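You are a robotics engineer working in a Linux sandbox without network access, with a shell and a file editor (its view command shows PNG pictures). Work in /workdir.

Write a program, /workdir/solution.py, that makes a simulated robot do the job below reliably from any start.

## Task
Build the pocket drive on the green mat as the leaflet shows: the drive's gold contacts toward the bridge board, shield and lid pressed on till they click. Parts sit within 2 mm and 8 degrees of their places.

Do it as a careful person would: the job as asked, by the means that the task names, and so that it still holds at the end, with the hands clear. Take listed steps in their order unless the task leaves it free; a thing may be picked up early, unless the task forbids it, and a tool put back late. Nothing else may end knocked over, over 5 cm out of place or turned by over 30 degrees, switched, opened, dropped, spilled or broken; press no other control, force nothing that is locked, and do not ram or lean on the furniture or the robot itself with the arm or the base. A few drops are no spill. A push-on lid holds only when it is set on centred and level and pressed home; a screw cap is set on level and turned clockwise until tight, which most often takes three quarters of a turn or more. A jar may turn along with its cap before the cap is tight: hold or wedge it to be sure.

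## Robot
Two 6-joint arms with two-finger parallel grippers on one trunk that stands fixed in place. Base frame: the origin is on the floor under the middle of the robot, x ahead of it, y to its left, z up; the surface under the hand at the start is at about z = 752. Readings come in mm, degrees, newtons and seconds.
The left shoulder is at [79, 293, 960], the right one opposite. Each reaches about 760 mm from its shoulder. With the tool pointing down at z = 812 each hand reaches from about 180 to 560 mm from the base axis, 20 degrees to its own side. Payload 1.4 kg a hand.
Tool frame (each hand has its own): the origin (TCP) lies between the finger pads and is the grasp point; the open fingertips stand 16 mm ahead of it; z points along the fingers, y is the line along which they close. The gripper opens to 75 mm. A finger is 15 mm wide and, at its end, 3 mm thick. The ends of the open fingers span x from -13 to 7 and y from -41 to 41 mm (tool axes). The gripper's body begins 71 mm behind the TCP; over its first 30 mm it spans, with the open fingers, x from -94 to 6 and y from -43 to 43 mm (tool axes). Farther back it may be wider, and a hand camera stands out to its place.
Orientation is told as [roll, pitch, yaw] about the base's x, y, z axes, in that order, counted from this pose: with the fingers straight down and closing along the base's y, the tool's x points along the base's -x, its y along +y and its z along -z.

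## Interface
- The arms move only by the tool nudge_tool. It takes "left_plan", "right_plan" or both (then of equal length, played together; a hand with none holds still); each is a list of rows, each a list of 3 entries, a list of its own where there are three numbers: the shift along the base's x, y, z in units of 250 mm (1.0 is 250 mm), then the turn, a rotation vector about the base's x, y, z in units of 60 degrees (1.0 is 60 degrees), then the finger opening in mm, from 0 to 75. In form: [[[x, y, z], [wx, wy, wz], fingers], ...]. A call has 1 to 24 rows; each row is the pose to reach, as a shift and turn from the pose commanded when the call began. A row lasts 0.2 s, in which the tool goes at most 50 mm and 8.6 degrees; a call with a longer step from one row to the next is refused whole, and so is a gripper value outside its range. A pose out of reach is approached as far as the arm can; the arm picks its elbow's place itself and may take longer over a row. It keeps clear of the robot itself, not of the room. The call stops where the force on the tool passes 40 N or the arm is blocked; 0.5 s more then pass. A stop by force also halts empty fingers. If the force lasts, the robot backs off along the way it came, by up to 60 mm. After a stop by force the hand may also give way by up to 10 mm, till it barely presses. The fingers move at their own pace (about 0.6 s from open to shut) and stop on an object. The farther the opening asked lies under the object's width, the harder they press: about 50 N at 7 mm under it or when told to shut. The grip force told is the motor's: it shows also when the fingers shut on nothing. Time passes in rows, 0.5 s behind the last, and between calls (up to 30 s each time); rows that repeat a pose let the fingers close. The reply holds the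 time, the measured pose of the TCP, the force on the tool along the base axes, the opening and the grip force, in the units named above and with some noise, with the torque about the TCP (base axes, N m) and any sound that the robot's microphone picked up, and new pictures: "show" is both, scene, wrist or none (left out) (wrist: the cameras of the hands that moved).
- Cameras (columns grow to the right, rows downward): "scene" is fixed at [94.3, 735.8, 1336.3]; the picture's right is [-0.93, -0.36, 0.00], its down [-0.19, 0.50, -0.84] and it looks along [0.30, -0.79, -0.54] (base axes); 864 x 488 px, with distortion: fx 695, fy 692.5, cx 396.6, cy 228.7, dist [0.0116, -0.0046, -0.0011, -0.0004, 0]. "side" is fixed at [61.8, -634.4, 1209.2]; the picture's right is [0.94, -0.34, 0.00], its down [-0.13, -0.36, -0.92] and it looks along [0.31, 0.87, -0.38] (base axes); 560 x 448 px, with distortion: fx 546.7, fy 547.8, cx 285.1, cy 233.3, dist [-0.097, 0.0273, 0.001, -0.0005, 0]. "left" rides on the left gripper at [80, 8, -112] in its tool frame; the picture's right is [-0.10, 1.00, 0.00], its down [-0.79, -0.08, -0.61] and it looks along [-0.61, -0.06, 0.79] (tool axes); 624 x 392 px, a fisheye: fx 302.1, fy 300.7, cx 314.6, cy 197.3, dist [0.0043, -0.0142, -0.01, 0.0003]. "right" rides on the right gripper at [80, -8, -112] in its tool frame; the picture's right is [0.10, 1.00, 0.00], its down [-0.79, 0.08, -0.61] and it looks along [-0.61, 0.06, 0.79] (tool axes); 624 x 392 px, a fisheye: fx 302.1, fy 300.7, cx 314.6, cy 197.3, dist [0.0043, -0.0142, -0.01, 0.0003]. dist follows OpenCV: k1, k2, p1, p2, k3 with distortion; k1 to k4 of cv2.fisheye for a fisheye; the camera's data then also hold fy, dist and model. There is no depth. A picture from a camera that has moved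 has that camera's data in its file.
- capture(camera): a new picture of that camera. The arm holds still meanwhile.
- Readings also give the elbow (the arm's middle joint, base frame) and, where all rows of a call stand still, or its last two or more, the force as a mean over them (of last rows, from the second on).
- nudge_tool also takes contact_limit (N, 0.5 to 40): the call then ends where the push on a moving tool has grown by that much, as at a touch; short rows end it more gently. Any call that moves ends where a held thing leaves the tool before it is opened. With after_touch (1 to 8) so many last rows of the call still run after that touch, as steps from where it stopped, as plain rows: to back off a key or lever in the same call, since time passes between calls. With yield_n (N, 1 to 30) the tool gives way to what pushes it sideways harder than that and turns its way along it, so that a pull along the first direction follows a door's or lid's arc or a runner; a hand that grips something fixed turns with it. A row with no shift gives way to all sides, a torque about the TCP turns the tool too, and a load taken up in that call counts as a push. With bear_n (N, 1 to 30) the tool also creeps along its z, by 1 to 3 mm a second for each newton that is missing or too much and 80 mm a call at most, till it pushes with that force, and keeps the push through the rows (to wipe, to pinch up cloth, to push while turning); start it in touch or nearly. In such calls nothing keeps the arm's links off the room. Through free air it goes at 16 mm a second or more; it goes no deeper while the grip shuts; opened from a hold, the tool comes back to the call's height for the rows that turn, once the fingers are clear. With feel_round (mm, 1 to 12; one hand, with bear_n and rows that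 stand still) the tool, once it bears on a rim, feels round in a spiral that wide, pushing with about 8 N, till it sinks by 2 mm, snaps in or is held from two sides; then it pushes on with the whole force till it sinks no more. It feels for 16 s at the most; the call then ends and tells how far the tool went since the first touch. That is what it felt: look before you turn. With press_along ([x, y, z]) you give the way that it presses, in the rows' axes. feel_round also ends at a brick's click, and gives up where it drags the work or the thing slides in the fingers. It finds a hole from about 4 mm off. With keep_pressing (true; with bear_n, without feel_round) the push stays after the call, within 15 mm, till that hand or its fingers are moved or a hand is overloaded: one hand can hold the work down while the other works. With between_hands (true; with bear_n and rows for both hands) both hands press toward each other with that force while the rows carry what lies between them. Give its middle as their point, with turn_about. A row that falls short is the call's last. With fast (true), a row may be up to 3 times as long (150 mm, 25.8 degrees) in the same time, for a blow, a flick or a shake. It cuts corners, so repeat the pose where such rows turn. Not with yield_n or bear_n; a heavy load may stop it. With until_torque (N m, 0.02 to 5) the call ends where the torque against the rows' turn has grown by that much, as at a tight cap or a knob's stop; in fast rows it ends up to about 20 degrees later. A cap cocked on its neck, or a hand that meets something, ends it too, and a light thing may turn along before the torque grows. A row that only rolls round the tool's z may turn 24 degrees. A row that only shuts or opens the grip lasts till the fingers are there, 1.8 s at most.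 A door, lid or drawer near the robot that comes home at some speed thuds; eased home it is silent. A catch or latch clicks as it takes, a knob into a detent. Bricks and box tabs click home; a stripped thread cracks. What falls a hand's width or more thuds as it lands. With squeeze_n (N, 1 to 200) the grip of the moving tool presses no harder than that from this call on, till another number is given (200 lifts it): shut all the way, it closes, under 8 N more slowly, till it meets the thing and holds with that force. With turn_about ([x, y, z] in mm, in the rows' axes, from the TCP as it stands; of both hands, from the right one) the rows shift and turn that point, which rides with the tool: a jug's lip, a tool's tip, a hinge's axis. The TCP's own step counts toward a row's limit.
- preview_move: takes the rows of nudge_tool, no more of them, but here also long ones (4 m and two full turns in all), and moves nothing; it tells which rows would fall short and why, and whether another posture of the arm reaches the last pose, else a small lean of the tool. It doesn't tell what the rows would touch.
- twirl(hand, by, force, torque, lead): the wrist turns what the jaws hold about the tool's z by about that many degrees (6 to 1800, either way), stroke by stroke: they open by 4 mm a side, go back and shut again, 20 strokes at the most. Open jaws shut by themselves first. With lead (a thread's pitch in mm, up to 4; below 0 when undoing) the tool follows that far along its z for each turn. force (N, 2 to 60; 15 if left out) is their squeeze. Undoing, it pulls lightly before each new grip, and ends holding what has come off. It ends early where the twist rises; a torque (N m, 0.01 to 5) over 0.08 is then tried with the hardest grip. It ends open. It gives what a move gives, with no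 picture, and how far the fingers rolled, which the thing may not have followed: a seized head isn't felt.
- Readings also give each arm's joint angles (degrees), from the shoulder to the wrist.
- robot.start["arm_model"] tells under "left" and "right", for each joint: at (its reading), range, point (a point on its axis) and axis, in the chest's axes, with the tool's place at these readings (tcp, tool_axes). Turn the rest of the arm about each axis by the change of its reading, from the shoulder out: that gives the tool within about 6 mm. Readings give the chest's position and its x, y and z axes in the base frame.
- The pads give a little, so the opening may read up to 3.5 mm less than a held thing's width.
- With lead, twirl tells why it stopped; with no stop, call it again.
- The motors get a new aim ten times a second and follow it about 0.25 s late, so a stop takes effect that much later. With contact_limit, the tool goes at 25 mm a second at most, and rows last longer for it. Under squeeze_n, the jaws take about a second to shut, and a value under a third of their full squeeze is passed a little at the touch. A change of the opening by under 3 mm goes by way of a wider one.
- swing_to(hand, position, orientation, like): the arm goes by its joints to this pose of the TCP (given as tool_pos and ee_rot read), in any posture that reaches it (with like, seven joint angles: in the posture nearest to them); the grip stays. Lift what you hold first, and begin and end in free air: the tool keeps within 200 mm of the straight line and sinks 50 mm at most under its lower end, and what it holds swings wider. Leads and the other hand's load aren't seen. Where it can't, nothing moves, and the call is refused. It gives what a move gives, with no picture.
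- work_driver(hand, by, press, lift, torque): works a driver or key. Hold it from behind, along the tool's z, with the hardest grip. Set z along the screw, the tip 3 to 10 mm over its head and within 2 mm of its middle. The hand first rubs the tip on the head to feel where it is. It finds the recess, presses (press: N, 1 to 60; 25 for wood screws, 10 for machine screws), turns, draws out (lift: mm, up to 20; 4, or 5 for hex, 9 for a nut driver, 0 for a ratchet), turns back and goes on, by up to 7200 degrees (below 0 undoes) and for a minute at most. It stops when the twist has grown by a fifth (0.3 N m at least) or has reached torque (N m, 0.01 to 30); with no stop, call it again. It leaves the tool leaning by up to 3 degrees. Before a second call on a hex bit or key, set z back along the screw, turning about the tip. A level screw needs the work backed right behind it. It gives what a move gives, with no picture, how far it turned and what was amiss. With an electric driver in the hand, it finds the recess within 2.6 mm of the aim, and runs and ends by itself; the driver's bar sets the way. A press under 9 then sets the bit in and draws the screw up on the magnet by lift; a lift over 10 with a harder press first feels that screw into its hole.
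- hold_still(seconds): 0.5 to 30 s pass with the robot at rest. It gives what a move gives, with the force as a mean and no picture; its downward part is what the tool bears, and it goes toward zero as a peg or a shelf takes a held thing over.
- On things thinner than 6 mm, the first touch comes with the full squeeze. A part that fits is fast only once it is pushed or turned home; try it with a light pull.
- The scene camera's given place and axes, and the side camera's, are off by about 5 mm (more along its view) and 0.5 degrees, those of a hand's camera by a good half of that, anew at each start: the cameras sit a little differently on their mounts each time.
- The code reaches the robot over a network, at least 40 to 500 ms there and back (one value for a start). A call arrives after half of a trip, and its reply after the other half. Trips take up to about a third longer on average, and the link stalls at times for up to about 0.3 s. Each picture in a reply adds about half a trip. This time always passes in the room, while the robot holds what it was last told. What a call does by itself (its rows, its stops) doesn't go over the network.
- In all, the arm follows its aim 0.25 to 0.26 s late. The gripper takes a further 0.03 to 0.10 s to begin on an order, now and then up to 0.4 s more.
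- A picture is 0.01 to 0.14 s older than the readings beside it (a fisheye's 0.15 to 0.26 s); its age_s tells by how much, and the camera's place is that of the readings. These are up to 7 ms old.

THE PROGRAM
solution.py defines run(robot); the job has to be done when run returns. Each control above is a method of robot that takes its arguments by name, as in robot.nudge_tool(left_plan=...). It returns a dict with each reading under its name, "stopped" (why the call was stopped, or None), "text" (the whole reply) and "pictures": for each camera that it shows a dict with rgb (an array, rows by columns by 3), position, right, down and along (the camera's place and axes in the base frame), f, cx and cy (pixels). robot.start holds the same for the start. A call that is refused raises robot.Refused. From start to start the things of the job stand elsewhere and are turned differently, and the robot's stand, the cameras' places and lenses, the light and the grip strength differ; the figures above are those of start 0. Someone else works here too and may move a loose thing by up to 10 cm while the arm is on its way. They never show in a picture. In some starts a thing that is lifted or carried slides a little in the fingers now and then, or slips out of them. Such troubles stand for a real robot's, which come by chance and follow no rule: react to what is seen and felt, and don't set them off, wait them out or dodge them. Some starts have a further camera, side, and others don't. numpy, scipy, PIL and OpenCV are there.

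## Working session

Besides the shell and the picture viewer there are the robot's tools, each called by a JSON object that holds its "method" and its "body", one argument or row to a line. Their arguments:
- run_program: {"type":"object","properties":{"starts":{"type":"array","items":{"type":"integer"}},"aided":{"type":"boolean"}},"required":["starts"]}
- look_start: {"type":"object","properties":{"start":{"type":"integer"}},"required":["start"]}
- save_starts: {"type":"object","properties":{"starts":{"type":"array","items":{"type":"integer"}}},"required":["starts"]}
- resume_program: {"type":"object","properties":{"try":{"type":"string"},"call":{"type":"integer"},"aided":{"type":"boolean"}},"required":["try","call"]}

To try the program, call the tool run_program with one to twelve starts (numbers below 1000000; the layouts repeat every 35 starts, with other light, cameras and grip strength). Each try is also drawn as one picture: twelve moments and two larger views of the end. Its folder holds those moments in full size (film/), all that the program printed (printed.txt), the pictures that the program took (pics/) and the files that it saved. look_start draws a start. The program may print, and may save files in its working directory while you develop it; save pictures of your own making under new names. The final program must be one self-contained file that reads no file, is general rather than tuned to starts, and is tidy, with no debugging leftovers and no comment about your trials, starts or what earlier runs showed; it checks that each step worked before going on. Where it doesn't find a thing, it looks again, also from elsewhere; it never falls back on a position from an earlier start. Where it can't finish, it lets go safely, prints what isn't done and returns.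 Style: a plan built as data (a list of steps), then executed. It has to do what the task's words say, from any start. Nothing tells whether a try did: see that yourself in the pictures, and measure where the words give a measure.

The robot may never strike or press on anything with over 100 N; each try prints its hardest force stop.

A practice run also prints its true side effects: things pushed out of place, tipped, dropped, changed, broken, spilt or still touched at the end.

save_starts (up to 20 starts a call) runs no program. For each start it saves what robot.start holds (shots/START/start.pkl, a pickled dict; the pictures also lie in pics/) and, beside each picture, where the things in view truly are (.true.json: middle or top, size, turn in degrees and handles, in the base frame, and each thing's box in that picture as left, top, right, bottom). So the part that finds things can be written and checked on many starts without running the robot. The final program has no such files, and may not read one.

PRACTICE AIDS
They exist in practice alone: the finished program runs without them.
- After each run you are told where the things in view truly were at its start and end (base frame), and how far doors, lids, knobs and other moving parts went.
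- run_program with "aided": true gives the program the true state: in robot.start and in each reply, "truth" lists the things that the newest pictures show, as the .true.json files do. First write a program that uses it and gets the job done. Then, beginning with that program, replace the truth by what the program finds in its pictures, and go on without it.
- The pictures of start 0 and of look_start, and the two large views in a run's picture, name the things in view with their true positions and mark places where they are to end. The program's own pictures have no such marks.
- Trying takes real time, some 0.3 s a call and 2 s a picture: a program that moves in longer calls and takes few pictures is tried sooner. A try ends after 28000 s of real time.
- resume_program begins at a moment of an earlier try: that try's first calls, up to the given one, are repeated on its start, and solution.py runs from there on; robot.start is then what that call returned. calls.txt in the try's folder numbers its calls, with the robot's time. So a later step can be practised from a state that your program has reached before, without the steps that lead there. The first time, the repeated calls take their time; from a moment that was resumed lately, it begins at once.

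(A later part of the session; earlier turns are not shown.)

```bash
cd /workdir && cat src/d_arm.py
```

```text
# ---------------------------------------------------------------- one arm

SHOULDER, UPPER_ARM, FOREARM, CRANK, WRIST_LINK = 20.0, 264.0, 252.24, 13.76, 74.0
WRIST = np.array([44.0, 0.0, 182.3])
TOOL = pose((0, 0, 16), np.diag([-1.0, 1.0, -1.0]))
LIMITS = np.array([[-100, 100], [-25, 118], [26, 170], [-88, 88], [30, 150], [-118, 118]], float)
# Points of the hand, and the least x at which they keep clear of the beam that carries the arms.
BEAM_GUARD = np.array([[44, 0, 230, 252], [-80, 0, 128, 136], [94, 0, 100, 200]], float)
CARRY_HEIGHT = TABLE + 34.0
WIND_UP = 5.0
EMPTY, PAD_GIVE = 0.35, 0.8

# What the readings may hide: joint zeros, sag that goes with posture, play, camera mount, and the arm's own mount.
ZERO, SAG, PLAY, MOUNT, BASE = (slice(i, i + 6) for i in range(0, 30, 6))
ERROR_SIGMAS = np.array([[0.8, 1.1, 1.0, 3.0, 2.5, 2.5], [0.4, 0.4, 0.4, 0.5, 0.4, 0.15], [0.13, 0.1, 0.07, 0.12, 0.14, 0.1],
                         [3.0, 3.0, 3.0, 0.4, 0.4, 0.4], [2.5, 3.0, 3.5, 0.6, 0.7, 0.01]]).ravel()
WRIST_SAG = 0.9
MID_JOINTS = np.array([30.0, 35.0, 100.0, 45.0, 90.0, 0.0])
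# The posture in which the readings tell the fingertips' place best.
HOME_JOINTS = np.array([3.0, 30.0, 100.0, 50.0, 90.0, 3.0])


class Trouble(Exception):
    """A step did not go as it should."""


def turn_about(axis, degrees):
    """Rotation matrices about one axis, for any number of angles."""
    angle, (i, j) = np.radians(degrees), ((1, 2), (2, 0), (0, 1))[axis]
    turn = np.zeros((*np.shape(angle), 3, 3))
    turn[..., axis, axis] = 1
    turn[..., i, i] = turn[..., j, j] = np.cos(angle)
    turn[..., j, i], turn[..., i, j] = np.sin(angle), -np.sin(angle)
    return turn


def between(start, end, share):
    """A pose on the straight way from one pose to another."""
    turn = Rotation.from_matrix(end[:3, :3] @ start[:3, :3].T).as_rotvec(degrees=True)
    return pose(start[:3, 3] + share * (end[:3, 3] - start[:3, 3]), rot(share * turn) @ start[:3, :3])


def apart(a, b):
    """Distance and angle between two poses."""
    return norm(a[:3, 3] - b[:3, 3]), norm(to_six(inv(a) @ b)[3:])


def off_beam(hands):
    return (hands[..., 0, :3] @ BEAM_GUARD[:, :3].T + hands[..., 0, 3:] - BEAM_GUARD[:, 3]).min(-1)


class Arm:
    """An arm, its camera and its gripper. `read` and `aim` are hand poses as the motors have them; `hand` is true."""

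    def __init__(self, robot, name):
        self.robot, self.name, self.side = robot, name, 1 if name == "left" else -1
        self.base = np.array(robot.start["chest position"]).round() + (60, 300 * self.side, 0)
        self.home = pose(self.forward(HOME_JOINTS)[:3, 3])
        self.errors = np.zeros(len(ERROR_SIGMAS))
        self.errors[BASE] = (0, 0, 0, 0.25 * self.side, -0.6, 0)
        self.note(robot.start)
        self.aim, self.lag, self.lessons, self.opening = self.read, np.zeros(6), 0, 75.0
        self.mount = inv(self.read) @ View(robot.start["pictures"][name]).told
        self.tips = inv(self.mount)
        self.held, self.held_width, self.snapped = None, 0.0, False

    def note(self, reply):
        turn = Rotation.from_euler("xyz", reply[f"{self.name}_ee_rot"], degrees=True).as_matrix()
        self.read = pose(reply[f"{self.name}_tool_pos"], turn) @ flat(0, 0, -16)
        self.joints = self.inverse(self.read)
        self.width, self.force = reply[f"{self.name}_gripper_width"], np.array(reply[f"{self.name}_force"])
        self.reply = reply

    def forward(self, joints):
        """Hand poses for any number of sets of joint angles."""
        q = np.moveaxis(joints, -1, 0)
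        swing, pitch = turn_about(2, -self.side * q[0]), q[1] + q[2] + q[3]
        angles, links = np.radians(np.stack([q[1], q[1] + q[2] - CRANK, pitch], -1)), (UPPER_ARM, FOREARM, WRIST_LINK)
        hands = np.zeros((*np.shape(pitch), 4, 4))
        turn = hands[..., :3, :3] = (swing @ turn_about(1, pitch - 180) @ turn_about(0, self.side * (q[4] - 90))
                                     @ turn_about(2, self.side * q[5]))
        out, up = (SHOULDER + np.sin(angles) @ links)[..., None], (np.cos(angles) @ links)[..., None]
        hands[..., :3, 3], hands[..., 3, 3] = self.base + swing[..., 0] * out + swing[..., 2] * up - turn @ WRIST, 1
        return hands

    def inverse(self, hands):
        """Joint angles for any number of hand poses. Out of reach, the elbow's angle comes out too small."""
        turn = hands[..., :3, :3]
        x, y, z = np.moveaxis(hands[..., :3, 3] + turn @ WRIST - self.base, -1, 0)
        swing = np.arctan2(y, x)
        c, s = np.cos(swing)[..., None], np.sin(swing)[..., None]
        out, sideways = c * turn[..., 0, :] + s * turn[..., 1, :], c * turn[..., 1, :] - s * turn[..., 0, :]
        pitch = np.arctan2(out[..., 2], turn[..., 2, 2]) + np.pi
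        reach, z = np.hypot(x, y) - SHOULDER - WRIST_LINK * np.sin(pitch), z - WRIST_LINK * np.cos(pitch)
        bend = np.arccos(np.clip((reach ** 2 + z ** 2 - UPPER_ARM ** 2 - FOREARM ** 2) / (2 * UPPER_ARM * FOREARM), -1, 1))
        lift = np.arctan2(reach, z) - np.arctan2(FOREARM * np.sin(bend), UPPER_ARM + FOREARM * np.cos(bend))
        elbow = bend + math.radians(CRANK)
        return np.degrees(np.stack([-self.side * swing, lift, elbow, pitch - lift - elbow,
                                    np.pi / 2 - self.side * np.arcsin(np.clip(sideways[..., 2], -1, 1)),
                                    self.side * np.arctan2(sideways[..., 0], sideways[..., 1])], -1))

    @staticmethod
    def _slack(joints, errors):
        load = (joints - MID_JOINTS) / 60
        load[..., 3] = np.sin(np.radians(joints[..., 1:4].sum(-1)))
        return errors[ZERO] + errors[PLAY] + load * (errors[SAG] + (0, 0, 0, WRIST_SAG, 0, 0))

    def error_covariance(self):
        mix = np.eye(len(ERROR_SIGMAS))
        mix[BASE, ZERO][:3] = (self.home - self.forward(HOME_JOINTS + np.eye(6)))[:, :3, 3].T
        return mix @ np.diag(ERROR_SIGMAS ** 2) @ mix.T

    def _footing(self, errors):
        return self.home @ from_six(errors[BASE]) @ inv(self.home)

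    def camera_at(self, joints, errors):
        frame = self._footing(errors) @ self.forward(joints + self._slack(joints, errors))
        return frame @ self.mount @ from_six(errors[MOUNT])

    @property
    def camera(self):
        return self.camera_at(self.joints, self.errors)

    @property
    def hand(self):
        return self.camera @ self.tips

    def joints_for(self, hands):
        to_tips = self.mount @ from_six(self.errors[MOUNT]) @ self.tips
        true = self.inverse(inv(self._footing(self.errors)) @ hands @ inv(to_tips))
        return true - self._slack(true - self._slack(true, self.errors), self.errors)

    def room(self, hands):
        """How far true hand poses are from the arm's limits, in about degrees; below 0 they cannot be reached."""
        joints = self.joints_for(hands)
        return np.minimum(np.minimum(joints - LIMITS[:, 0], LIMITS[:, 1] - joints).min(-1), off_beam(self.forward(joints)))

    def command_for(self, hand):
        """The aim at which the hand, on its way down, comes to rest in this true pose."""
        frame = self.forward(self.joints_for(hand))
        return pose(frame[:3, 3] - self.lag[:3], rot(-self.lag[3:]) @ frame[:3, :3])

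    def miss(self):
        return np.r_[self.read[:3, 3] - self.aim[:3, 3], to_six(self.read @ inv(self.aim))[3:]]

    def line(self, start, end, rows=1, stride=40.0):
        distance, angle = apart(start, end)
        rows = max(rows, int(distance / stride) + 1, int(angle / 7) + 1)
        return [between(start, end, (i + 1) / rows) for i in range(rows)]

    def arc(self, start, end):
        """A way that swings round the shoulder and turns each wrist joint evenly, so that none meets its limit."""
        ends = self.inverse(np.array([start, end]))
        wrists = [carry(T, WRIST) - self.base for T in (start, end)]
        count = 12 + int(np.abs(ends[1] - ends[0]).max())
        way, least = [], [min(10.0, off_beam(T)) for T in (start, end)]
        for share in np.linspace(0, 1, count):
            frame = self.forward(ends[0] + share * (ends[1] - ends[0]))
            wrist = carry(frame, WRIST) - self.base
            wrist[:2] *= np.interp(share, (0, 1), [norm(w[:2]) for w in wrists]) / norm(wrist[:2])
            frame[:2, 3] = (self.base + wrist - frame[:3, :3] @ WRIST)[:2]
            frame[2, 3] = np.interp(share, (0, 1), (start[2, 3], end[2, 3]))
            frame[0, 3] += max(0.0, np.interp(share, (0, 1), least) - off_beam(frame))
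            way.append(frame)
        kept = [start]
        for this, following in zip(way[1:], way[2:]):
            distance, angle = apart(kept[-1], following)
            if distance > 42 or angle > 8:
                kept.append(this)
        return kept[1:] + [end]

    def rows(self, aims, openings):
        start = self.aim @ TOOL
        return [[((tool[:3, 3] - start[:3, 3]) / 250).tolist(), (to_six(tool @ inv(start))[3:] / 60).tolist(), float(gap)]
                for tool, gap in zip((aim @ TOOL for aim in aims), openings)]

    def play(self, aims, opening=None, look=False, **options):
        """Sends the hand through these aims, with one opening for all or one each. Tells whether all were played."""
        openings = list(np.broadcast_to(self.opening if opening is None else opening, len(aims)))
        aims, openings = list(aims) + aims[-1:] * look, openings + openings[-1:] * look
        while aims:
            count = len(aims) if len(aims) <= 24 else min(24, len(aims) - 4)
            show = {"show": "wrist"} if look and count == len(aims) else {}
            reply = self.robot.nudge_tool(**{f"{self.name}_plan": self.rows(aims[:count], openings[:count])},
                                          **show, **options)
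            self.note(reply)
            for sound in re.findall(r"\b(snap|click|pop)", " ".join(re.findall(r"heard.*", reply["text"]))):
                self.snapped = sound != "pop"
            trace_call(self, aims[count - 1], reply)
            self.aim, self.opening = aims[count - 1], openings[count - 1]
            if reply["stopped"] or "out of reach" in reply["text"]:
                self.aim, self.lag, self.lessons = self.read, np.zeros(6), 0
                return False
            aims, openings = aims[count:], openings[count:]
        return True

    def must_play(self, aims, opening=None, look=False, **options):
        if not self.play(aims, opening, look, **options):
            raise Trouble(f"the {self.name} arm stopped: {self.reply['stopped'] or 'out of reach'}")
        if self.held is not None and self.opening == 0 and (self.width < EMPTY or abs(self.width - self.held_width) > 1.2):
            raise Trouble(f"the {self.held.kind.name} slipped in the fingers")

    def learn_lag(self, touching=False):
        """Learns from the last way down how far from its aim the hand comes to rest."""
        if touching and self.pressing() > 5.0:
            return
        self.lessons = 1 if not touching and norm((self.miss() - self.lag)[:3]) > 6 else self.lessons + 1
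        gain = np.maximum(1 / self.lessons, (0.35, 0.35, 0.25, 0.5, 0.5, 0.5))
        self.lag += gain * (self.miss() - self.lag) * (np.array([1, 1, 0, 0, 0, 1]) if touching else 1)

    def way_down(self, above, goal):
        """A small swing aside, which takes up the play in the joints always the same way, and then briskly down."""
        out = above[:2, 3] - self.base[:2]
        aside = moved(above, np.array([-out[1], out[0], 0]) * self.side * WIND_UP / norm(out))
        return [aside] * 2 + [above] * 2 + self.line(above, goal, stride=11)

    def way_up(self, height):
        start = moved(self.aim, (0, 0, max(0.0, height - self.aim[2, 3])))
        return start, self.line(self.aim, start, rows=2, stride=25) if start[2, 3] > self.aim[2, 3] + 0.5 else []

    def travel(self, hand, opening=None, clearance=0.0):
        """Goes up to a safe height, over to a true hand pose and down to it, and takes a picture."""
        goal = self.command_for(hand)
        start, rise = self.way_up(CARRY_HEIGHT + clearance + self.read[2, 3] - self.hand[2, 3])
        hops = [max(8.0, CARRY_HEIGHT + share * clearance - hand[2, 3]) for share in (1, 0.7, 0.4, 0)]
        hop = next((hop for hop in hops if self.room(moved(hand, (0, 0, hop))) > 0), hops[-1])
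        down = self.way_down(moved(goal, (0, 0, hop)), goal)
        way = self.arc(start, down[0]) + down[1:]
        self.must_play(rise + way, [self.opening] * len(rise) + [self.opening if opening is None else opening] * len(way), True)
        self.lessons = min(self.lessons, 1)
        self.learn_lag()

    def drop_to(self, hand, hop, look=True):
        """Comes down to a true hand pose nearby, from `hop` above it."""
        goal = self.command_for(hand)
        start, rise = self.way_up(goal[2, 3] + hop)
        down = self.way_down(moved(goal, (0, 0, hop)), goal)
        over = self.line(start, moved(down[0], (0, 0, start[2, 3] - down[0][2, 3])), stride=25)
        self.must_play(rise + over + self.line(over[-1], down[0], stride=25) + down[2:], look=look)

    def settle(self, hand, hop, tolerance=0.9):
        """Comes down to a true hand pose in free air, and again until the readings show it within the tolerance."""
        for attempt in range(5):
            self.drop_to(hand, hop, look=False)
            if self.pressing() > 3.5:
                raise Trouble(f"the {self.name} hand met something on its way down")
            self.learn_lag()
            if np.abs(self.hand[:3, 3] - hand[:3, 3]).max() < tolerance * (1 + attempt / 4):
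                return

    def rise(self, height, opening=None, look=False):
        self.must_play(self.line(self.aim, moved(self.aim, (0, 0, height)), rows=2, stride=20), opening, look)

    def shift(self, down, look=False):
        self.must_play(self.line(self.aim, moved(self.aim, (0, 0, -down)), stride=6), look=look)

    def pressing(self):
        """How many mm the aim lies deeper than the hand would need in free air."""
        return self.miss()[2] - self.lag[2]

    def set_fingers(self, opening, **options):
        self.must_play([self.aim], opening, **options)

    def ease_open(self, opening):
        """Stops pressing before the fingers open, so that the hand does not sink when they do."""
        eased = moved(self.aim, (0, 0, np.clip(self.pressing() + 0.5, 0.0, 25.0)))
        self.play([eased] * 4, [self.opening] * 3 + [opening])
```

```bash
cd /workdir && sed -n 1,280p src/e_world.py
```

```text
# ---------------------------------------------------------------- what is known of the table

def from_state(numbers):
    """The pose of a part from its x, y, z, lean about x and y, and yaw."""
    return pose(numbers[:3], rot((*numbers[3:5], 0)) @ turn_about(2, numbers[5]))


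def to_state(T):
    return np.r_[T[:3, 3], to_six(T @ flat(0, 0, 0, -yaw_of(T)))[3:5], yaw_of(T)]


def block_boxes(block):
    """(pose of the foot, half size and height) of the box round a block; a ring gives four."""
    low, high = block.outline.min(0), block.outline.max(0)
    corners = [(low, high)]
    if block.hole is not None:
        (x0, y0), (x1, y1) = block.hole.min(0), block.hole.max(0)
        corners = [(low, (x0, high[1])), (low, (high[0], y0)), ((x1, low[1]), high), ((low[0], y1), high)]
    return [(flat(*np.add(a, b) / 2, 0), (*np.subtract(b, a) / 2, block.z1)) for a, b in corners]


def hits(points, boxes, margin):
    """For each set of points, whether one lies in or under one of the boxes."""
    touched = np.zeros(points.shape[:-2], bool)
    for T, half in boxes:
        local = carry(inv(T), points)
        touched |= ((np.abs(local[..., :2]) < np.add(half[:2], margin)).all(-1) & (local[..., 2] < half[2] + margin)).any(-1)
    return touched


class Thing:
    """A part. It lies loose (`place` tells where), is held (`in_hand`), or is fitted (`seat`, in the case's frame).

    It is `upset` from when it falls, goes missing or is found askew until it is seen to stand upright on its own.
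    """

    def __init__(self, world, kind, score):
        self.world, self.kind, self.score = world, kind, score
        self.slot = slice(len(world.state), len(world.state) + 6)
        self.own_shape, self.riders, self.failed_holds = kind.shape, [], []
        self.holder = self.gripped = self.in_hand = self.seat = self.move = None
        self.measured = self.upset = self.checked = self.clicked = False

    @property
    def shape(self):
        return self.own_shape if self.kind is self.kind.sort else self.kind.shape

    @property
    def place(self):
        if self.seat is not None:
            return self.world.case.place @ self.seat
        if self.holder is not None:
            return self.holder.hand @ self.in_hand
        return from_state(self.world.state[self.slot])

    @property
    def middle(self):
        return carry(self.place, (0, 0, self.kind.half[2] / 2))

    def covers(self, point, margin):
        return (np.abs(carry(inv(self.place), point)[:2]) < np.add(self.kind.half[:2], margin)).all()


@dataclass
class Sight:
    """A picture of a hand's camera, with the fingers masked."""
    view: View
    arm: Arm
    joints: np.ndarray
    gain: np.ndarray

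    @property
    def camera(self):
        return self.arm.camera_at(self.joints, self.arm.errors)


def tinted(fit, gain):
    """Whether the coloured faces of a fitted shape have their colours."""
    votes = {}
    for name, (colour, area) in fit.colours.items():
        tint = TINTS.get(name.split()[0])
        if tint and name.endswith("top"):
            votes.setdefault(tint, []).append((colour_maps(np.maximum(colour, 0), gain)[tint], area))
    return all(sum((share - 0.3) * area for share, area in faces) >= -2 for faces in votes.values())


def believable(fit, kind, gain, least_seen=0.45, clutter=0.0):
    return (fit is not None and fit.misfit < kind.misfit + clutter and fit.seen > least_seen
            and (kind is CASE or tinted(fit, gain)))


def board_end(view, shape, T):
    """The case's pose the right way round, judged by what is inside it; None if that does not show."""
    view, fittings = view.masked(~INSIDE.cover(view, T)), Shape(shape.blocks[2:])
    poses = [T, T @ flat(0, 0, 0, 180)]
    fits = [refine(view, fittings, T, spread(0.7, 0.7, 0.7, 0.3, 0.3, 0.5), reach=2, steps=3) for T in poses]
    misfits = [1.0 if fit is None else min(fit.misfit, 1.0) for fit in fits]
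    trace("board end", misfits)
    return poses[np.argmin(misfits)] if min(misfits) < max(misfits) - 0.15 else None


def identify(view, kind, shape, guess, prior, yaws):
    """The best fit of a shape at a spot, of all the ways in which it may be turned."""
    guesses = [guess @ flat(0, 0, 0, yaw) for yaw in yaws] + [guess @ ROUND_STRIPE] * (kind is LID)
    fits = [refine(view, shape, T, prior, reach=16 if kind.big else 4, fine=False, steps=8 if kind.big else 3)
            for T in guesses]
    rough = sorted(((f, T) for f, T in zip(fits, guesses) if f is not None), key=lambda pair: pair[0].misfit)
    fits = [f for f in (refine(view, shape, T, prior, start=f.T) for f, T in rough[:4]) if f is not None]
    fit = min(fits, key=lambda f: -f.explained if kind is LID else f.misfit, default=None)
    if kind is CASE and fit is not None:
        T = board_end(view, shape, fit.T)
        return None if T is None else refine(view, shape, T, prior)
    return fit


def fit_noise(fit, kind):
    """Covariance of a fitted pose, with the errors that sharpness and shading cause."""
    along = np.r_[inv(fit.T)[:3, 3], 0, 0, 0] * (0.0025 if kind.big else 0.03)
    return (2 * inv(fit.info + spread(30, 30, 30, 20, 20, 20)) + np.outer(along, along)
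            + np.diag(np.square([0.1, 0.1, 0.1, 0.25, 0.25, 0.05])))


class Guess:
    """How a part may lie, pieced together from pictures taken from several sides."""

    def __init__(self, kind, shape, start, sigma, camera_sigma):
        self.kind, self.shape, self.start, self.misfits = kind, shape, start, []
        self.prior = spread(*[sigma] * 3, *[3 * sigma] * 3)
        self.info, self.pull = self.prior / 4, np.zeros(6)
        self.noise = np.diag([camera_sigma ** 2] * 3 + [0.0] * 3)

    @property
    def offset(self):
        return np.linalg.solve(self.info, self.pull)

    @property
    def place(self):
        return self.start @ from_six(self.offset)

    def add(self, view, gain, eye, clutter):
        """Takes in a picture. `eye` is the pose, as the camera has it, of the frame in which the part is placed."""
        fit = refine(view, self.shape, eye @ self.place, self.prior, reach=8 if self.prior[0, 0] < 0.2 else 4)
        good = believable(fit, self.kind, gain, 0.4, clutter)
        self.misfits.append(fit.misfit if good else 1.0)
        trace("   view", self.kind.name, self.kind.up, fit and to_six(inv(eye @ self.start) @ fit.T), fit and fit.misfit, good)
        if good:
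            weight = inv(fit_noise(fit, self.kind) + self.noise)
            self.info, self.pull = self.info + weight, self.pull + weight @ to_six(inv(eye @ self.start) @ fit.T)


class World:
    """One Kalman filter over the errors of both arms and the places of the loose parts, and a map of the free mat."""

    def __init__(self, robot):
        self.robot = robot
        self.arms = [Arm(robot, "left"), Arm(robot, "right")]
        count = len(ERROR_SIGMAS)
        self.slots = {arm: slice(i * count, (i + 1) * count) for i, arm in enumerate(self.arms)}
        self.state = np.concatenate([arm.errors for arm in self.arms])
        self.cov = block_diag(*(arm.error_covariance() for arm in self.arms))
        self.loose, self.fitted, self.fixtures = [], [], []
        self.active, self.bounds = None, None
        self.gains, self.last_joints = {}, {arm: arm.joints for arm in self.arms}
        self.tip_fits, self.close_looks = {arm: [] for arm in self.arms}, dict.fromkeys(self.arms, 0)
        self.plot = Plot(100, 820, -460, 500, 4.0)
        self.green, self.weight = (np.zeros(self.plot.xy.shape[:2]) for _ in range(2))

    def known(self, sort=None):
        """The loose parts that were seen from close by."""
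        return [t for t in self.loose if (t.measured or t.upset) and sort in (None, t.kind.sort)]

    def inside(self, sort):
        return [t for t in self.fitted if t.kind is sort]

    def missing(self, sort):
        return max(0, COUNTS[sort] - len(self.known(sort)) - len(self.inside(sort)))

    @property
    def case(self):
        return next(iter(self.known(CASE)), None)

    # -------- the filter

    def add(self, kind, place, score):
        thing = Thing(self, kind, score)
        self.state, self.cov = np.pad(self.state, (0, 6)), np.pad(self.cov, (0, 6))
        self.put(thing, place, 30, 30)
        self.loose.append(thing)
        return thing

    def put(self, thing, place, sigma, sigma_yaw, resting=True):
        """Forgets where a thing was and takes it to be about here, `resting` level at just this height or not."""
        self.state[thing.slot] = to_state(place)
        self.cov[thing.slot], self.cov[:, thing.slot] = 0, 0
        height, lean = (1.0, 3.0) if not resting else (0.1, 0.02) if place[2, 3] < TABLE + 1 else (0.3, 0.05)
        self.cov[thing.slot, thing.slot] = np.diag(np.square([sigma, sigma, height, lean, lean, sigma_yaw]))

    def disturb(self, thing, sigma):
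        self.cov[thing.slot, thing.slot] += np.diag([sigma, sigma, 0, 0, 0, sigma]) ** 2

    def _loosen(self, arm, factor):
        play = np.r_[self.slots[arm]][PLAY]
        self.cov[play, play] += np.square(factor * ERROR_SIGMAS[PLAY])

    def _share_errors(self):
        for arm, slot in self.slots.items():
            arm.errors = self.state[slot].copy()

    def _expect(self, sight, thing, state):
        """The thing's pose in the camera's frame at this state, and its slope by the state."""
        arm, slot = sight.arm, self.slots[sight.arm]

        def seen(x):
            return inv(arm.camera_at(sight.joints, x[slot])) @ from_state(x[thing.slot])

        T, slope = seen(state), np.zeros((6, len(state)))
        for i in np.r_[slot, thing.slot]:
            nudged = state.copy()
            nudged[i] += 1e-3
            slope[:, i] = to_six(inv(T) @ seen(nudged)) / 1e-3
        return T, slope

    def _update(self, sight, thing, fit, limit=40.0):
        """Takes in a fitted pose, unless it is at odds with what is known."""
        state = self.state
        for _ in range(2):
            T, slope = self._expect(sight, thing, state)
            surprise = to_six(inv(T) @ fit.T) + slope @ (state - self.state)
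            weight = inv(slope @ self.cov @ slope.T + fit_noise(fit, thing.kind))
            gain = self.cov @ slope.T @ weight
            state = self.state + gain @ surprise
        trace("update", thing.kind.name, to_six(inv(self._expect(sight, thing, self.state)[0]) @ fit.T), surprise @ weight @ surprise, fit.misfit, fit.seen)
        if surprise @ weight @ surprise > limit:
            return False
        self.state, self.cov = state, self.cov - gain @ slope @ self.cov
        self._share_errors()
        thing.measured, thing.score = True, 2.0
        self.close_looks[sight.arm] += thing.kind.big
        return True

    def height_doubt(self, arm):
        """Standard deviation of the height of the fingertips where they are now."""
        slot, steps = self.slots[arm], np.eye(len(arm.errors)) * 1e-3
        slope = np.array([(arm.camera_at(arm.joints, arm.errors + step) @ arm.tips - arm.hand)[2, 3] for step in steps])
        return math.sqrt(slope @ self.cov[slot, slot] @ slope) / 1e-3

    # -------- the mat and what stands on it

    def map_mat(self, view, camera, gain, trust):
        maps, shown = self.plot.paint(view, camera, TABLE, gain, 58 if trust > 1 else 72)
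        self.weight = np.where(shown, np.minimum(self.weight, 3) + trust, self.weight)
        self.green += shown * (maps["green"] - self.green) * trust / np.maximum(self.weight, trust)
        self.bounds = None

    def mat_bounds(self):
        """Least and greatest x and y of the green mat."""
        if self.bounds is not None:
            return self.bounds
        green = cv2.morphologyEx((self.green > 0.45).astype(np.uint8), cv2.MORPH_OPEN, np.ones((5, 5), np.uint8))
        count, labels, stats, _ = cv2.connectedComponentsWithStats(green)
        large = [i for i in range(1, count) if stats[i, cv2.CC_STAT_AREA] * self.plot.step ** 2 > 7000]
        if not large:
            raise Trouble("the green mat is not in view")
        points = self.plot.xy[np.isin(labels, large)]
        self.bounds = points.min(0), points.max(0)
        return self.bounds

    def footprint(self, place, half, margin=0.0):
        local = (self.plot.xy - place[:2, 3]) @ place[:2, :2]
        return (np.abs(local) < np.add(half[:2], margin)).all(-1)

    def free_room(self, mover):
        """For each cell of the map, how far the bare mat reaches round it once this thing is lifted."""
        free = cv2.medianBlur((self.green > 0.5).astype(np.uint8), 3) > 0
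        if mover.holder is None and mover.place[2, 3] < TABLE + 5:
            free |= self.footprint(mover.place, mover.kind.half, 12)
        for place, half in self.boxes(mover):
            free &= ~self.footprint(place, half, 2)
```

```bash
cd /workdir && sed -n 281,520p src/e_world.py
```

```text
        return cv2.distanceTransform(np.pad(free, 1).astype(np.uint8), cv2.DIST_L2, 5)[1:-1, 1:-1] * self.plot.step

    def boxes(self, but=None, around=None):
        """Boxes round all that stands on the table. A case that reaches to the point `around` comes in detail."""
        boxes = list(self.fixtures)
        for thing in self.loose:
            if thing.measured and thing is not but and thing.holder is None:
                if thing.kind is CASE and around is not None and thing.covers(around, 25):
                    boxes += [(thing.place @ T, half) for block in thing.shape.blocks for T, half in block_boxes(block)]
                else:
                    boxes.append((thing.place, thing.kind.half))
        return boxes

    def level_at(self, point, but):
        """Height of what a part would rest on at this point."""
        return max([TABLE] + [T[2, 3] + half[2] for T, half in self.boxes(but, point)
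                              if (np.abs(carry(inv(T), point)[:2]) < half[:2]).all()])

    def taken(self, point, kind):
        """Whether a known part of another kind lies at a spot."""
        return any(t.covers(point, 4) for t in self.loose if t.measured and t.kind is not kind and t.holder is None)

    # -------- pictures

    def see(self, arm):
        """Takes in the picture of the arm's last reply."""
        view = View(arm.reply["pictures"][arm.name])
        keep = np.ones(len(self.state))
        keep[self.slots[arm]][PLAY] = math.exp(-0.4 - np.abs(arm.joints - self.last_joints[arm]).mean() / 10)
        self.last_joints[arm] = arm.joints
        self.state, self.cov = self.state * keep, self.cov * np.outer(keep, keep)
        self.cov[self.slots[arm], self.slots[arm]] += np.diag((1 - keep[self.slots[arm]] ** 2) * ERROR_SIGMAS ** 2)
        self._share_errors()
        gain = mat_gain(view.rgb)
        if gain is not None or arm not in self.gains:
            self.gains[arm] = np.ones(3, np.float32) if gain is None else gain
        if len(self.tip_fits[arm]) < 5 and arm.held is None and arm.width > 50:
            self._find_tips(arm, view)
        fingers = Shape(finger_blocks(arm.width, body=True)).cover(view, arm.tips, 2)
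        fingers[275:] = True
        sight = Sight(view.masked(fingers), arm, arm.joints, self.gains[arm])
        if self.close_looks[arm] >= 2 and arm.held is None:
            self.map_mat(sight.view, sight.camera, sight.gain, 10.0)
        return sight

    def _find_tips(self, arm, view):
        """Measures where the fingertips are in the camera's frame."""
        lower = np.zeros((view.height, view.width), bool)
        lower[232:] = True
        fit = refine(view.masked(lower), Shape(finger_blocks(arm.width)), inv(arm.mount),
                     spread(4, 4, 4, 0.2, 0.1, 0.2), reach=16)
        if fit is not None and fit.misfit < 0.5:
            self.tip_fits[arm].append(to_six(arm.mount @ fit.T))
            arm.tips = inv(arm.mount) @ from_six(np.median(self.tip_fits[arm], 0))
            trace("tips", arm.name, self.tip_fits[arm][-1], fit.misfit)

    def candidates(self, view, camera, gain, kind, level, near=None, radius=400.0, alone=True):
        """(score, pose) of what looks like this kind of part, standing at this level over the mat."""
        low, high = self.mat_bounds()
        beyond = 14 if alone or kind is BOARD else 45
        low, high = low - beyond, high + beyond
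        if near is not None:
            low, high = np.maximum(low, near - radius), np.minimum(high, near + radius)
        if (high - low).min() < 20:
            return []
        plot = Plot(low[0], high[0], low[1], high[1], 3.0 if kind.big else 2.0)
        maps, _ = plot.paint(view, camera, level + kind.face, gain, 72)
        found = [(score, flat(x, y, level, yaw))
                 for score, x, y, yaw in plot.search(maps, kind, 6 if kind is BUMPER else 3, alone)]
        return [(score, T) for score, T in found if (score > 0.42 and not self.taken(T[:3, 3], kind) if alone else score > 0.3)]

    def glance(self, view, camera, gain):
        """Notes what a far picture seems to show of the missing parts, to be checked from close by."""
        for kind in filter(self.missing, COUNTS):
            for score, place in self.candidates(view, camera, gain, kind, ON_REST if kind in ON_TRAY else TABLE):
                same = [t for t in self.loose if t.kind is kind and apart(t.place, place)[0] < 18 + 0.4 * kind.radius]
                if not same:
                    self.add(kind, place, score)
                elif not same[0].measured:
                    same[0].score = min(1.9, max(same[0].score, score) + 0.1)

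    @staticmethod
    def _without_held(sight):
        held = sight.arm.held
        return sight.view.masked(held.shape.cover(sight.view, sight.arm.tips @ held.in_hand, 3)) if held else sight.view

    def in_view(self, sight, thing):
        """The share of a thing that the picture should show."""
        local = carry(inv(sight.camera) @ thing.place, thing.kind.shape.points)
        pixels = sight.view.project(local)
        pixels = pixels[sight.view.inside(pixels, 6) & (local[:, 2] > 0)].astype(int)
        return (~self._without_held(sight).hidden[pixels[:, 1], pixels[:, 0]]).sum() / len(local)

    def measure(self, sight, thing, least_seen=0.45, insist=True):
        """Fits a thing about where it is expected, and takes the result in; to `insist`, even if it has shifted."""
        T, slope = self._expect(sight, thing, self.state)
        doubt = 2 * slope @ self.cov @ slope.T + np.diag([1.0, 1.0, 1.0, 0.5, 0.5, 1.0])
        reach = 2 * sight.view.focal[0] * math.sqrt(np.trace(doubt[:3, :3])) / norm(T[:3, 3])
        fit = refine(self._without_held(sight), thing.shape, T, inv(doubt), reach=min(max(reach, 4), 16))
        trace_fit(sight, thing.shape, fit, T, 'measure ' + thing.kind.name)
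        if believable(fit, thing.kind, sight.gain, least_seen, 0.2 if thing.upset else 0.1 * (sight.arm.held is not None)):
            if self._update(sight, thing, fit):
                return True
            if insist:
                self.disturb(thing, 2.0)
                self._loosen(sight.arm, 3.0)
                return self._update(sight, thing, fit)
        trace("not measured", thing.kind.name, fit and (fit.misfit, fit.seen, tinted(fit, sight.gain)))
        return False

    def steady(self, sight, but=None):
        """Corrects the arm's errors by the large parts that show well and lie undisturbed."""
        for thing in self.known():
            covered = any(t.upset and t.kind.big and norm(t.middle - thing.middle) < 100 for t in self.loose)
            if (thing.kind.big and thing is not but and thing.holder is None and not covered
                    and norm(thing.middle - sight.camera[:3, 3]) < 320 and self.in_view(sight, thing) > 0.7):
                self.measure(sight, thing, insist=False)

    def hunt(self, sight, thing, radius=140.0):
        """Searches a picture for a thing that is not just where it was expected; the nearest of its kind will do."""
        view, kind, before = self._without_held(sight), thing.kind, thing.place
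        found = self.candidates(view, sight.camera, sight.gain, kind, before[2, 3], before[:2, 3], radius)
        twins = [t for t in self.known(kind) if t is not thing]
        lean = 0.7 if self.close_looks[sight.arm] >= 2 else 3.0
        yaws = {CASE: (0, 180), BUMPER: range(0, 360, 30), SHIELD: (0, 30, 60)}.get(kind, (0,))
        for _, guess in sorted(found, key=lambda c: apart(before, c[1])[0] - 60 * c[0]):
            if any(apart(t.place, guess)[0] < 12 for t in twins):
                continue
            fit = identify(view, kind, thing.shape, inv(sight.camera) @ guess, spread(8, 8, 3 * lean, lean, lean, 20), yaws)
            trace("identify", kind.name, guess[:2, 3], fit and (fit.misfit, fit.seen, tinted(fit, sight.gain)))
            if not believable(fit, kind, sight.gain):
                continue
            trace_fit(sight, thing.shape, fit, fit.T, 'hunt ' + thing.kind.name)
            place = sight.camera @ fit.T
            self.put(thing, flat(*place[:2, 3], guess[2, 3], yaw_of(place)), 30, 30)
            if self._update(sight, thing, fit):
                return True
            self.put(thing, before, 30, 30)
        return False

    def spot(self, sight, thing, least_seen=0.45):
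        """Measures a known thing, which may have been shifted on the mat. Tells whether it was found."""
        return self.measure(sight, thing, least_seen) or (thing.place[2, 3] < TABLE + 1 and self.hunt(sight, thing))

    def search(self, sight, thing):
        """Guesses at how an upset part lies, at the spot of a picture that looks most like it."""
        sort, view, eye, best = thing.kind.sort, sight.view, inv(sight.camera), []
        for other in self.loose + self.fitted:
            alike = [b for b in other.kind.shape.blocks if b.name.split()[0] in LOOKALIKES.get(sort, ())]
            if alike and other.measured:
                view = view.masked(Shape(alike).cover(view, eye @ other.place, 4))
        for _, guess in self.candidates(view, sight.camera, sight.gain, sort, TABLE, alone=False)[:3]:
            ray, level = sight.camera[:3, 3] - carry(guess, (0, 0, sort.face)), TABLE
            for _ in range(2):
                level = self.level_at(guess[:3, 3] + ray * (level - TABLE) / ray[2], thing)
            guess, found = moved(guess, ray * (level - TABLE) / ray[2]), []
            for kind in LIES[sort]:
                shape = thing.own_shape if kind is sort else kind.shape
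                yaws = (0, 180) if kind.big else range(0, kind.period, 30)
                fit = identify(sight.view, kind, shape, eye @ guess, spread(8, 8, 12 if kind.big else 3, 8, 8, 20), yaws)
                trace("search", kind.name, kind.up, guess[:3, 3], fit and (fit.misfit, fit.seen, tinted(fit, sight.gain)))
                if believable(fit, kind, sight.gain, 0.7, 0.25):
                    found.append((fit.misfit, Guess(kind, shape, sight.camera @ fit.T, 2.5, 0.6)))
            if found and (not best or min(m for m, _ in found) < min(m for m, _ in best)):
                best = found
        return [guess for _, guess in sorted(best, key=lambda pair: pair[0])]

    def adopt(self, thing, guess):
        """Takes a guess for the truth. The thing stays upset unless it stands upright on the mat or on its rest."""
        place, kind = guess.place, guess.kind
        middle = carry(place, (0, 0, kind.half[2] / 2))
        on_tray = kind in ON_TRAY and hits(np.array([[(*middle[:2], TABLE)]]), self.fixtures, 0.0)[0]
        level = ON_REST if on_tray else self.level_at(middle, thing)
        resting = tilt_of(place) < (2.0 if kind.big else 7.0) and place[2, 3] < level + 3.5
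        if resting or tilt_of(place) > 25:
            place = flat(*middle[:2], level if resting else middle[2] - kind.half[2] / 2, yaw_of(place))
        place[2, 3] = max(place[2, 3], TABLE)
        thing.kind, thing.measured = kind, True
        thing.upset = not (resting and kind is kind.sort and (on_tray or level == TABLE))
        self.put(thing, place, 2, 3, resting)

    def lose(self, thing):
        """Notes that a thing is no longer where or as it should be."""
        place = thing.place
        if thing.holder is not None:
            thing.holder.held = thing.holder = None
            place = flat(*place[:2, 3], TABLE, yaw_of(place))
        if thing.seat is not None:
            self.fitted.remove(thing)
            self.loose.append(thing)
            thing.seat = None
            self._furnish_case()
        thing.measured, thing.upset = False, True
        self.put(thing, place, 30, 30)

    # -------- parts in the hand and in the case

    def take(self, arm, thing, in_hand):
        if thing.holder is None and thing.place[2, 3] < TABLE + 1:
            self.green[self.footprint(thing.place, thing.kind.half, 10)] = 1.0
        arm.held, arm.held_width, thing.holder, thing.in_hand, thing.gripped = thing, arm.width, arm, in_hand, in_hand

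    def release(self, arm):
        thing, place = arm.held, arm.held.place
        arm.held = thing.holder = None
        self.put(thing, flat(*place[:2, 3], TABLE, yaw_of(place)), 3, 4)

    def measure_held(self, sight):
        """Fits the part in the fingers. A small part keeps its height and lean there, which one picture cannot tell."""
        arm, thing = sight.arm, sight.arm.held
        prior = spread(3, 0.5, 1.0, 1.0, 3, 1.5) if thing.kind.big else spread(3, 0.3, 0.005, 0.005, 0.005, 0.7)
        axes = np.kron(np.eye(2), flat(0, 0, 0, yaw_of(thing.gripped))[:3, :3])
        fit = refine(sight.view, thing.shape, arm.tips @ thing.gripped, axes.T @ prior @ axes, start=arm.tips @ thing.in_hand,
                     reach=8 if thing.kind.big else 4)
        trace_fit(sight, thing.shape, fit, arm.tips @ thing.gripped, 'held ' + thing.kind.name)
        return inv(arm.tips) @ fit.T if believable(fit, thing.kind, sight.gain, 0.07, 0.12) else None

    def without_neighbours(self, sight, thing):
        """The picture without the other fitted parts, as far as they stand beside this one."""
        eye, others = inv(sight.camera), [t for t in self.fitted if t is not thing and t.kind is not SHIELD]
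        hidden = np.any([t.shape.cover(sight.view, eye @ t.place, 1) for t in others] + [sight.view.hidden], 0)
        return sight.view.masked(hidden & ~thing.shape.cover(sight.view, eye @ thing.place, 2))

    def fit_in(self, thing, seat):
        if thing in self.loose:
            self.loose.remove(thing)
            self.fitted.append(thing)
        thing.seat = flat(*seat[:3, 3], yaw_of(seat))
        self._furnish_case()

    def fasten(self, thing, carrier):
        """Makes a part that has snapped onto another one a piece of it."""
        place = inv(carrier.seat) @ thing.seat
        carrier.own_shape = Shape(carrier.shape.blocks + [block.at(place) for block in thing.shape.blocks])
        carrier.riders = [(place, thing.kind.half)]
        self._furnish_case()

    def _furnish_case(self):
        parts = [t for t in self.fitted if not (t.kind is SHIELD and t.clicked)]
        self.case.own_shape = Shape(CASE.shape.blocks + [b.at(t.seat) for t in parts for b in t.shape.blocks])
```

```bash
cd /workdir && cat src/f_plan.py
```

```text
# ---------------------------------------------------------------- choosing arms, grips and places

PITCHES = (0, 8, -8, 16, -16, 24, -24, 32, 38, -40)
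ROLLS = {DRIVE: (0, 5, -5, 9, -9, 13, -13), LID: (0, 4, -4, 6.5, -6.5)}
PICK_GAPS, RELEASE_GAP = (12.0, 6.5), 5.5
DETOUR = 6.0
TIP_OVER = 80.0
# The lower edges of the gripper's body and of the camera, in the hand's frame.
BULK = np.array([(x, y, 87.0) for x in (-6, 94) for y in (-43, -14, 14, 43)] + [(-100, y, 108.0) for y in (-28, 0, 28)])


@functools.lru_cache(None)
def finger_points(opening):
    """Points on the lower part of both fingers, in the hand's frame."""
    points = []
    for z in (0, 1, 3, 5, 8, 12, 18, 25):
        back, thickness = np.interp(z, (0, 1, 25), (4.8, 6.7, 26.9)), np.interp(z, (0, 1, 25), (2.3, 2.7, 7.5))
        for share in np.linspace(0, 1, 6):
            outer = thickness + share * (min(thickness, 3) - thickness)
            points += [(share * (back + 5.5) - 5.5, s * (opening / 2 + y), z) for s in (1, -1) for y in (0, outer)]
    return np.array(points)


class Grips:
    """All ways to hold a kind of part. Those that lean or are off centre cost more; they serve to reach farther.

    `picks` are the hand poses for taking the part up; they differ from `poses` where the hand rolls sideways for that.
    """

    def __init__(self, kind):
        ways = []
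        for number, hold in enumerate(kind.holds):
            T, width = hold.pose, hold.width
            slides = (0, 14, -14, 28, -28) + (40, -40) * (kind is not DRIVE) if width > 50 else (0,)
            pitches = [pitch for pitch in PITCHES if abs(pitch) <= hold.pitch and (pitch > -30 or not kind.big)]
            for pitch, slide, roll in itertools.product(pitches, slides, ROLLS.get(kind, (0,))):
                raised = max(0.0, 5.5 * abs(math.sin(math.radians(pitch))) - hold.sink)
                lean = pose((slide, 0, raised), (0, -pitch, 0))
                sink = max(0.0, T[2, 3] + width / 2 * abs(math.sin(math.radians(roll))) - kind.half[2] + 3.2)
                cost = hold.cost + (pitch / 9) ** 2 + (slide / 16) ** 2 + T[2, 3] / 10 + 2.5 * abs(roll)
                ways.append((T @ lean, T @ pose((0, 0, -sink * bool(roll)), (roll, 0, 0)) @ lean, width, cost, number,
                             hold.firm and abs(pitch) <= 8 and abs(slide) <= 14 and not roll))
        self.poses, self.picks, self.widths, self.costs, self.holds, self.exact = map(np.array, zip(*ways))
        self.on_pick = [np.array([carry(T, np.vstack([finger_points(min(75.0, width + gap)), BULK]))
                                  for T, width in zip(self.picks, self.widths)]) for gap in PICK_GAPS]

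    def fingers(self, gap):
        return np.array([carry(T, finger_points(width + gap)) for T, width in zip(self.poses, self.widths)])


@dataclass
class Move:
    """One arm takes a part by a grip to a goal: a spot on the mat or, if `seat` is given, a seat in the case."""
    cost: float
    arm: Arm
    thing: Thing
    hold: int
    pick: np.ndarray
    grip: np.ndarray
    width: float
    opening: float
    goal: np.ndarray
    seat: np.ndarray = None
    final: bool = True


class Planner:
    def __init__(self, world):
        self.world = world
        self.grips = {kind: Grips(kind) for kinds in LIES.values() for kind in kinds}

    def strain(self, arm, hands, fine=False):
        """Cost of true hand poses: 0 well within reach, infinite out of it or too near the leaflet's stand."""
        room = arm.room(hands) - 7.0 * fine
        bulk = BULK @ np.swapaxes(hands[..., :3, :3], -1, -2) + hands[..., None, :3, 3]
        clear = (bulk[..., 0] - 0.4 * (bulk[..., 2] - TABLE) < self.world.mat_bounds()[1][0] + 30).all(-1)
        costs = np.where((room > 3) & clear, np.square(np.maximum(0, 14 - room) / 7), np.inf)
        if bulk[..., 2].min() < TABLE + 32:
            costs = costs + 30.0 * hits(bulk, self.world.boxes(), 6.0) + np.where(bulk[..., 2].min(-1) < TABLE + 7, np.inf, 0)
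        return costs

    def crowding(self, thing):
        """For each opening and each grip, the cost of what stands in the fingers' way where a thing lies."""
        place, costs = thing.place, []
        boxes = self.world.boxes(thing, thing.middle) + [(place @ T, half) for T, half in thing.riders]
        boxes = [(T, half) for T, half in boxes if norm(T[:2, 3] - place[:2, 3]) < 130 + norm(half[:2])]
        for points in self.grips[thing.kind].on_pick:
            fingers = carry(place, points)
            costs.append(2.0 * len(costs) + 2.0 * hits(fingers, boxes, 4.0)
                         + 30.0 * hits(fingers, boxes, 0.5) + np.where(fingers[..., 2].min(1) < TABLE - 1, np.inf, 0))
        return np.array(costs)

    def pick_costs(self, arm, thing, crowding):
        """Cost of each grip on a thing where it lies."""
        grips = self.grips[thing.kind]
        failures = sum(12.0 * (grips.holds == hold) for hold in thing.failed_holds)
        return grips.costs + crowding.min(0) + failures + self.strain(arm, thing.place @ grips.picks)

    def seat_costs(self, kind, seat):
        """Cost of each grip at a seat: the fingers have to find room, and the camera has to see the case."""
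        grips = self.grips[kind]
        earlier = [k for k in list(SEATS)[:list(SEATS).index(kind)] if not self.world.inside(k)]
        blocks = self.world.case.shape.blocks + [b.at(T) for k in earlier for T in SEATS[k][:COUNTS[k]] for b in k.shape.blocks]
        boxes = [box for block in blocks for box in block_boxes(block)]
        fingers = carry(seat, np.concatenate([grips.fingers(0), grips.fingers(RELEASE_GAP)], 1)[grips.exact])
        hidden = np.maximum(0, inv(seat @ grips.poses[grips.exact])[:, 0, 3]) / 12
        costs = np.full(len(grips.exact), np.inf)
        costs[grips.exact] = np.where(hits(fingers, boxes, 0.5), np.inf, hidden + 1.5 * hits(fingers, boxes, 1.5))
        return costs

    def carry_costs(self, arm, kind, costs, goals, fine=False):
        """Cost of each goal with each grip; only the cheapest grips are worked out."""
        chosen = [i for i in np.argsort(costs)[:16] if np.isfinite(costs[i])]
        total = np.full((len(goals), len(costs)), np.inf)
        for i in chosen:
            total[:, i] = costs[i] + self.strain(arm, goals @ self.grips[kind].poses[i], fine)
        return total

    def best_move(self, thing, goals, extra=0.0, grip_costs=0.0, fine=False):
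        """The cheapest move of a thing to one of these goals, each with its extra cost."""
        grips, crowding, moves = self.grips[thing.kind], self.crowding(thing), []
        for arm in self.world.arms:
            costs = self.carry_costs(arm, thing.kind, self.pick_costs(arm, thing, crowding) + grip_costs, goals, fine)
            costs += np.reshape(extra, (-1, 1)) + 0.3 * (arm is not self.world.active)
            goal, i = np.unravel_index(costs.argmin(), costs.shape)
            opening = min(75.0, grips.widths[i] + PICK_GAPS[crowding[:, i].argmin()])
            moves.append(Move(costs[goal, i], arm, thing, grips.holds[i], grips.picks[i], grips.poses[i], grips.widths[i],
                              opening, goals[goal]))
        return min(moves, key=lambda move: move.cost)

    def free_spots(self, thing):
        """Poses on the mat where a thing would lie with room for the fingers round it, and how cramped they are."""
        world, kind = self.world, thing.kind
        room, (low, high) = world.free_room(thing), world.mat_bounds()
        spots = np.array([flat(x, y, TABLE, yaw) for x in np.arange(low[0] + 30, high[0] - 30, 18)
                          for y in np.arange(low[1] + 30, high[1] - 30, 18) for yaw in range(0, 360, 30)])
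        outline = np.array([(x * kind.half[0], y * kind.half[1], 0, 1) for x in np.linspace(-1, 1, 7) for y in (-1, 0, 1)])
        cells = np.round(((spots @ outline.T)[:, :2] - world.plot.corner[:, None]) / world.plot.step).astype(int)
        least = room[np.clip(cells[:, 0], 0, room.shape[0] - 1), np.clip(cells[:, 1], 0, room.shape[1] - 1)].min(1)
        roomy = least >= min(16, least.max())
        return spots[roomy], np.square(np.maximum(0, 34 - least[roomy]) / 12) + np.where(least.max() < 6, np.inf, 0)

    def handy_spots(self, thing):
        """Free spots, each with a cost that is low where both arms get at it well and it is not far."""
        spots, cramped = self.free_spots(thing)
        reach = [self.strain(arm, spots @ self.grips[thing.kind].poses[0]) for arm in self.world.arms]
        far = norm(spots[:, :2, 3] - thing.place[:2, 3], axis=1) / 300
        return spots, cramped + far, np.minimum(reach, 10).sum(0)

    def onward_costs(self, kind, spots, goals, grip_costs):
        """For each spot, the least cost of taking a part from there to one of the goals."""
        best = np.full(len(spots), np.inf)
        for arm in self.world.arms:
            at_goal = np.min([self.grips[kind].costs + costs + self.strain(arm, goal @ self.grips[kind].poses, kind is not CASE)
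                              for goal, costs in zip(goals, grip_costs)], 0)
            best = np.minimum(best, self.carry_costs(arm, kind, at_goal, spots).min(1))
        return best

    def by_way_of_mat(self, thing, goals, grip_costs):
        """The move to a free spot from which the goals are best reached; failing that, to a handier spot."""
        spots, costs, unhandy = self.handy_spots(thing)
        onward = np.minimum(self.onward_costs(thing.kind, spots, goals, grip_costs), 30 + unhandy)
        move = self.best_move(thing, spots, costs + onward)
        move.cost, move.final = move.cost + DETOUR, False
        return move

    def toward_seat(self, things, seats):
        """The next move that gets one of these things into one of these seats."""
        kind = things[0].kind
        goals, grip_costs = [self.world.case.place @ seat for seat in seats], [self.seat_costs(kind, s) for s in seats]
        moves = []
        for thing in things:
            for seat, goal, costs in zip(seats, goals, grip_costs):
                moves.append(self.best_move(thing, goal[None], grip_costs=costs, fine=True))
                moves[-1].seat = seat
        if min(move.cost for move in moves) > DETOUR + 1:
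            moves += [self.by_way_of_mat(thing, goals, grip_costs) for thing in things]
        return reachable(min(moves, key=lambda move: move.cost))

    def toward_upright(self, thing):
        """The next move for an upset part: onto the free mat, and tipped over toward upright if that can be done."""
        kind, grips = thing.kind, self.grips[thing.kind]
        spots, costs, unhandy = self.handy_spots(thing)
        tips = []
        if kind is not kind.sort and tilt_of(thing.place) < 12:
            axes = [np.array(axis, float) for axis in ((1, 0, 0), (-1, 0, 0), (0, 1, 0), (0, -1, 0))]
            for axis in (a for a in axes if (rot(90 * a) @ kind.up)[2] > kind.up[2] + 0.5):
                turn = pose(turn=TIP_OVER * axis)
                turn[2, 3] = -carry(turn, kind.shape.points)[:, 2].min()
                fitting = (np.abs(grips.poses[:, :3, 1] @ axis) > 0.9) & ((turn @ grips.poses)[:, 2, 2] > 0.72)
                tips.append(self.best_move(thing, spots @ turn, costs + unhandy / 2, np.where(fitting, 0.0, np.inf)))
        tip = min(tips, key=lambda move: move.cost, default=None)
        if tip is not None and tip.cost < 44:
            return tip
        clear = np.minimum(norm(spots[:, :2, 3] - thing.place[:2, 3], axis=1), 60)
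        return reachable(self.best_move(thing, spots, 2 * costs + unhandy - clear / 10 * bool(tips)))

    def rest_for(self, arm):
        """A free spot for the part that an arm holds."""
        thing = arm.held
        spots, costs, unhandy = self.handy_spots(thing)
        costs = costs + unhandy / 2 + self.strain(arm, spots @ thing.move.grip)
        return reachable(dataclasses.replace(thing.move, cost=costs.min(), goal=spots[costs.argmin()], seat=None))

    def site_costs(self, sites, todo):
        """For each pose of the case, about what the work that is left would cost. `todo` holds (kind, seats) pairs."""
        total = np.zeros(len(sites))
        crowding = {thing: self.crowding(thing) for thing in self.world.known()}
        picks = {(arm, thing): self.pick_costs(arm, thing, crowding[thing]) for arm in self.world.arms for thing in crowding}
        for kind, seats in todo:
            best = np.full(len(sites), np.inf)
            for seat in seats:
                at_seat = self.seat_costs(kind, seat)
                for arm in self.world.arms:
                    direct = np.min([picks[arm, t] for t in self.world.known(kind)] + [self.grips[kind].costs + DETOUR], 0)
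                    best = np.minimum(best, self.carry_costs(arm, kind, direct + at_seat, sites @ seat, True).min(1))
            total += best
        return total

    def toward_site(self, todo, content):
        """The next move of the case toward a good place to build, or None if it may stay.

        If `content`, it stays wherever the work can be done at all.
        """
        case = self.world.case
        stay = self.site_costs(case.place[None], todo)[0]
        if content and np.isfinite(stay):
            return None
        spots, cramped = self.free_spots(case)
        costs = self.site_costs(spots, todo) + cramped
        if stay <= costs.min() + 2 * DETOUR and np.isfinite(stay):
            return None
        if not np.isfinite(costs).any():
            raise Trouble("there is no free place within reach for the case")
        move = self.best_move(case, spots, costs)
        if move.cost > costs.min() + 40:
            best = np.argsort(costs)[:12]
            move = self.by_way_of_mat(case, spots[best], costs[best] - costs.min())
        return None if stay <= move.cost + DETOUR / 2 and np.isfinite(stay) else reachable(move)

    def viewpoint(self, arm, point, distance, unlike=()):
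        """(cost, hand pose) from which the arm's camera sees a point well, if possible turned away from some yaws."""
        eye, hands, costs = inv(arm.tips)[:3, 3], [], []
        for pitch in (0, 12, 24, -12):
            for slant in (16, 25):
                ray = np.array([math.sin(math.radians(slant)), 0, -math.cos(math.radians(slant))])
                for yaw in range(0, 360, 15):
                    turn = turn_about(2, yaw) @ turn_about(1, -pitch)
                    hands.append(pose(point - turn @ (eye + distance * ray), turn))
                    hands[-1][2, 3] = max(hands[-1][2, 3], CARRY_HEIGHT + 4)
                    alike = sum(max(0, 90 - abs(wrap(yaw - other))) / 15 for other in unlike)
                    costs.append((pitch / 12) ** 2 + slant / 30 + alike)
        hands = np.array(hands)
        joints = arm.joints_for(hands)
        costs = costs + self.strain(arm, hands) + np.abs(joints - arm.joints).mean(1) / 40 + np.abs(joints[:, 5]) / 150
        return costs.min() + 1.5 * (arm is not self.world.active), hands[costs.argmin()]


def reachable(move):
    if not np.isfinite(move.cost):
        raise Trouble(f"no way was found to move the {move.thing.kind.name}")
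    return move
```

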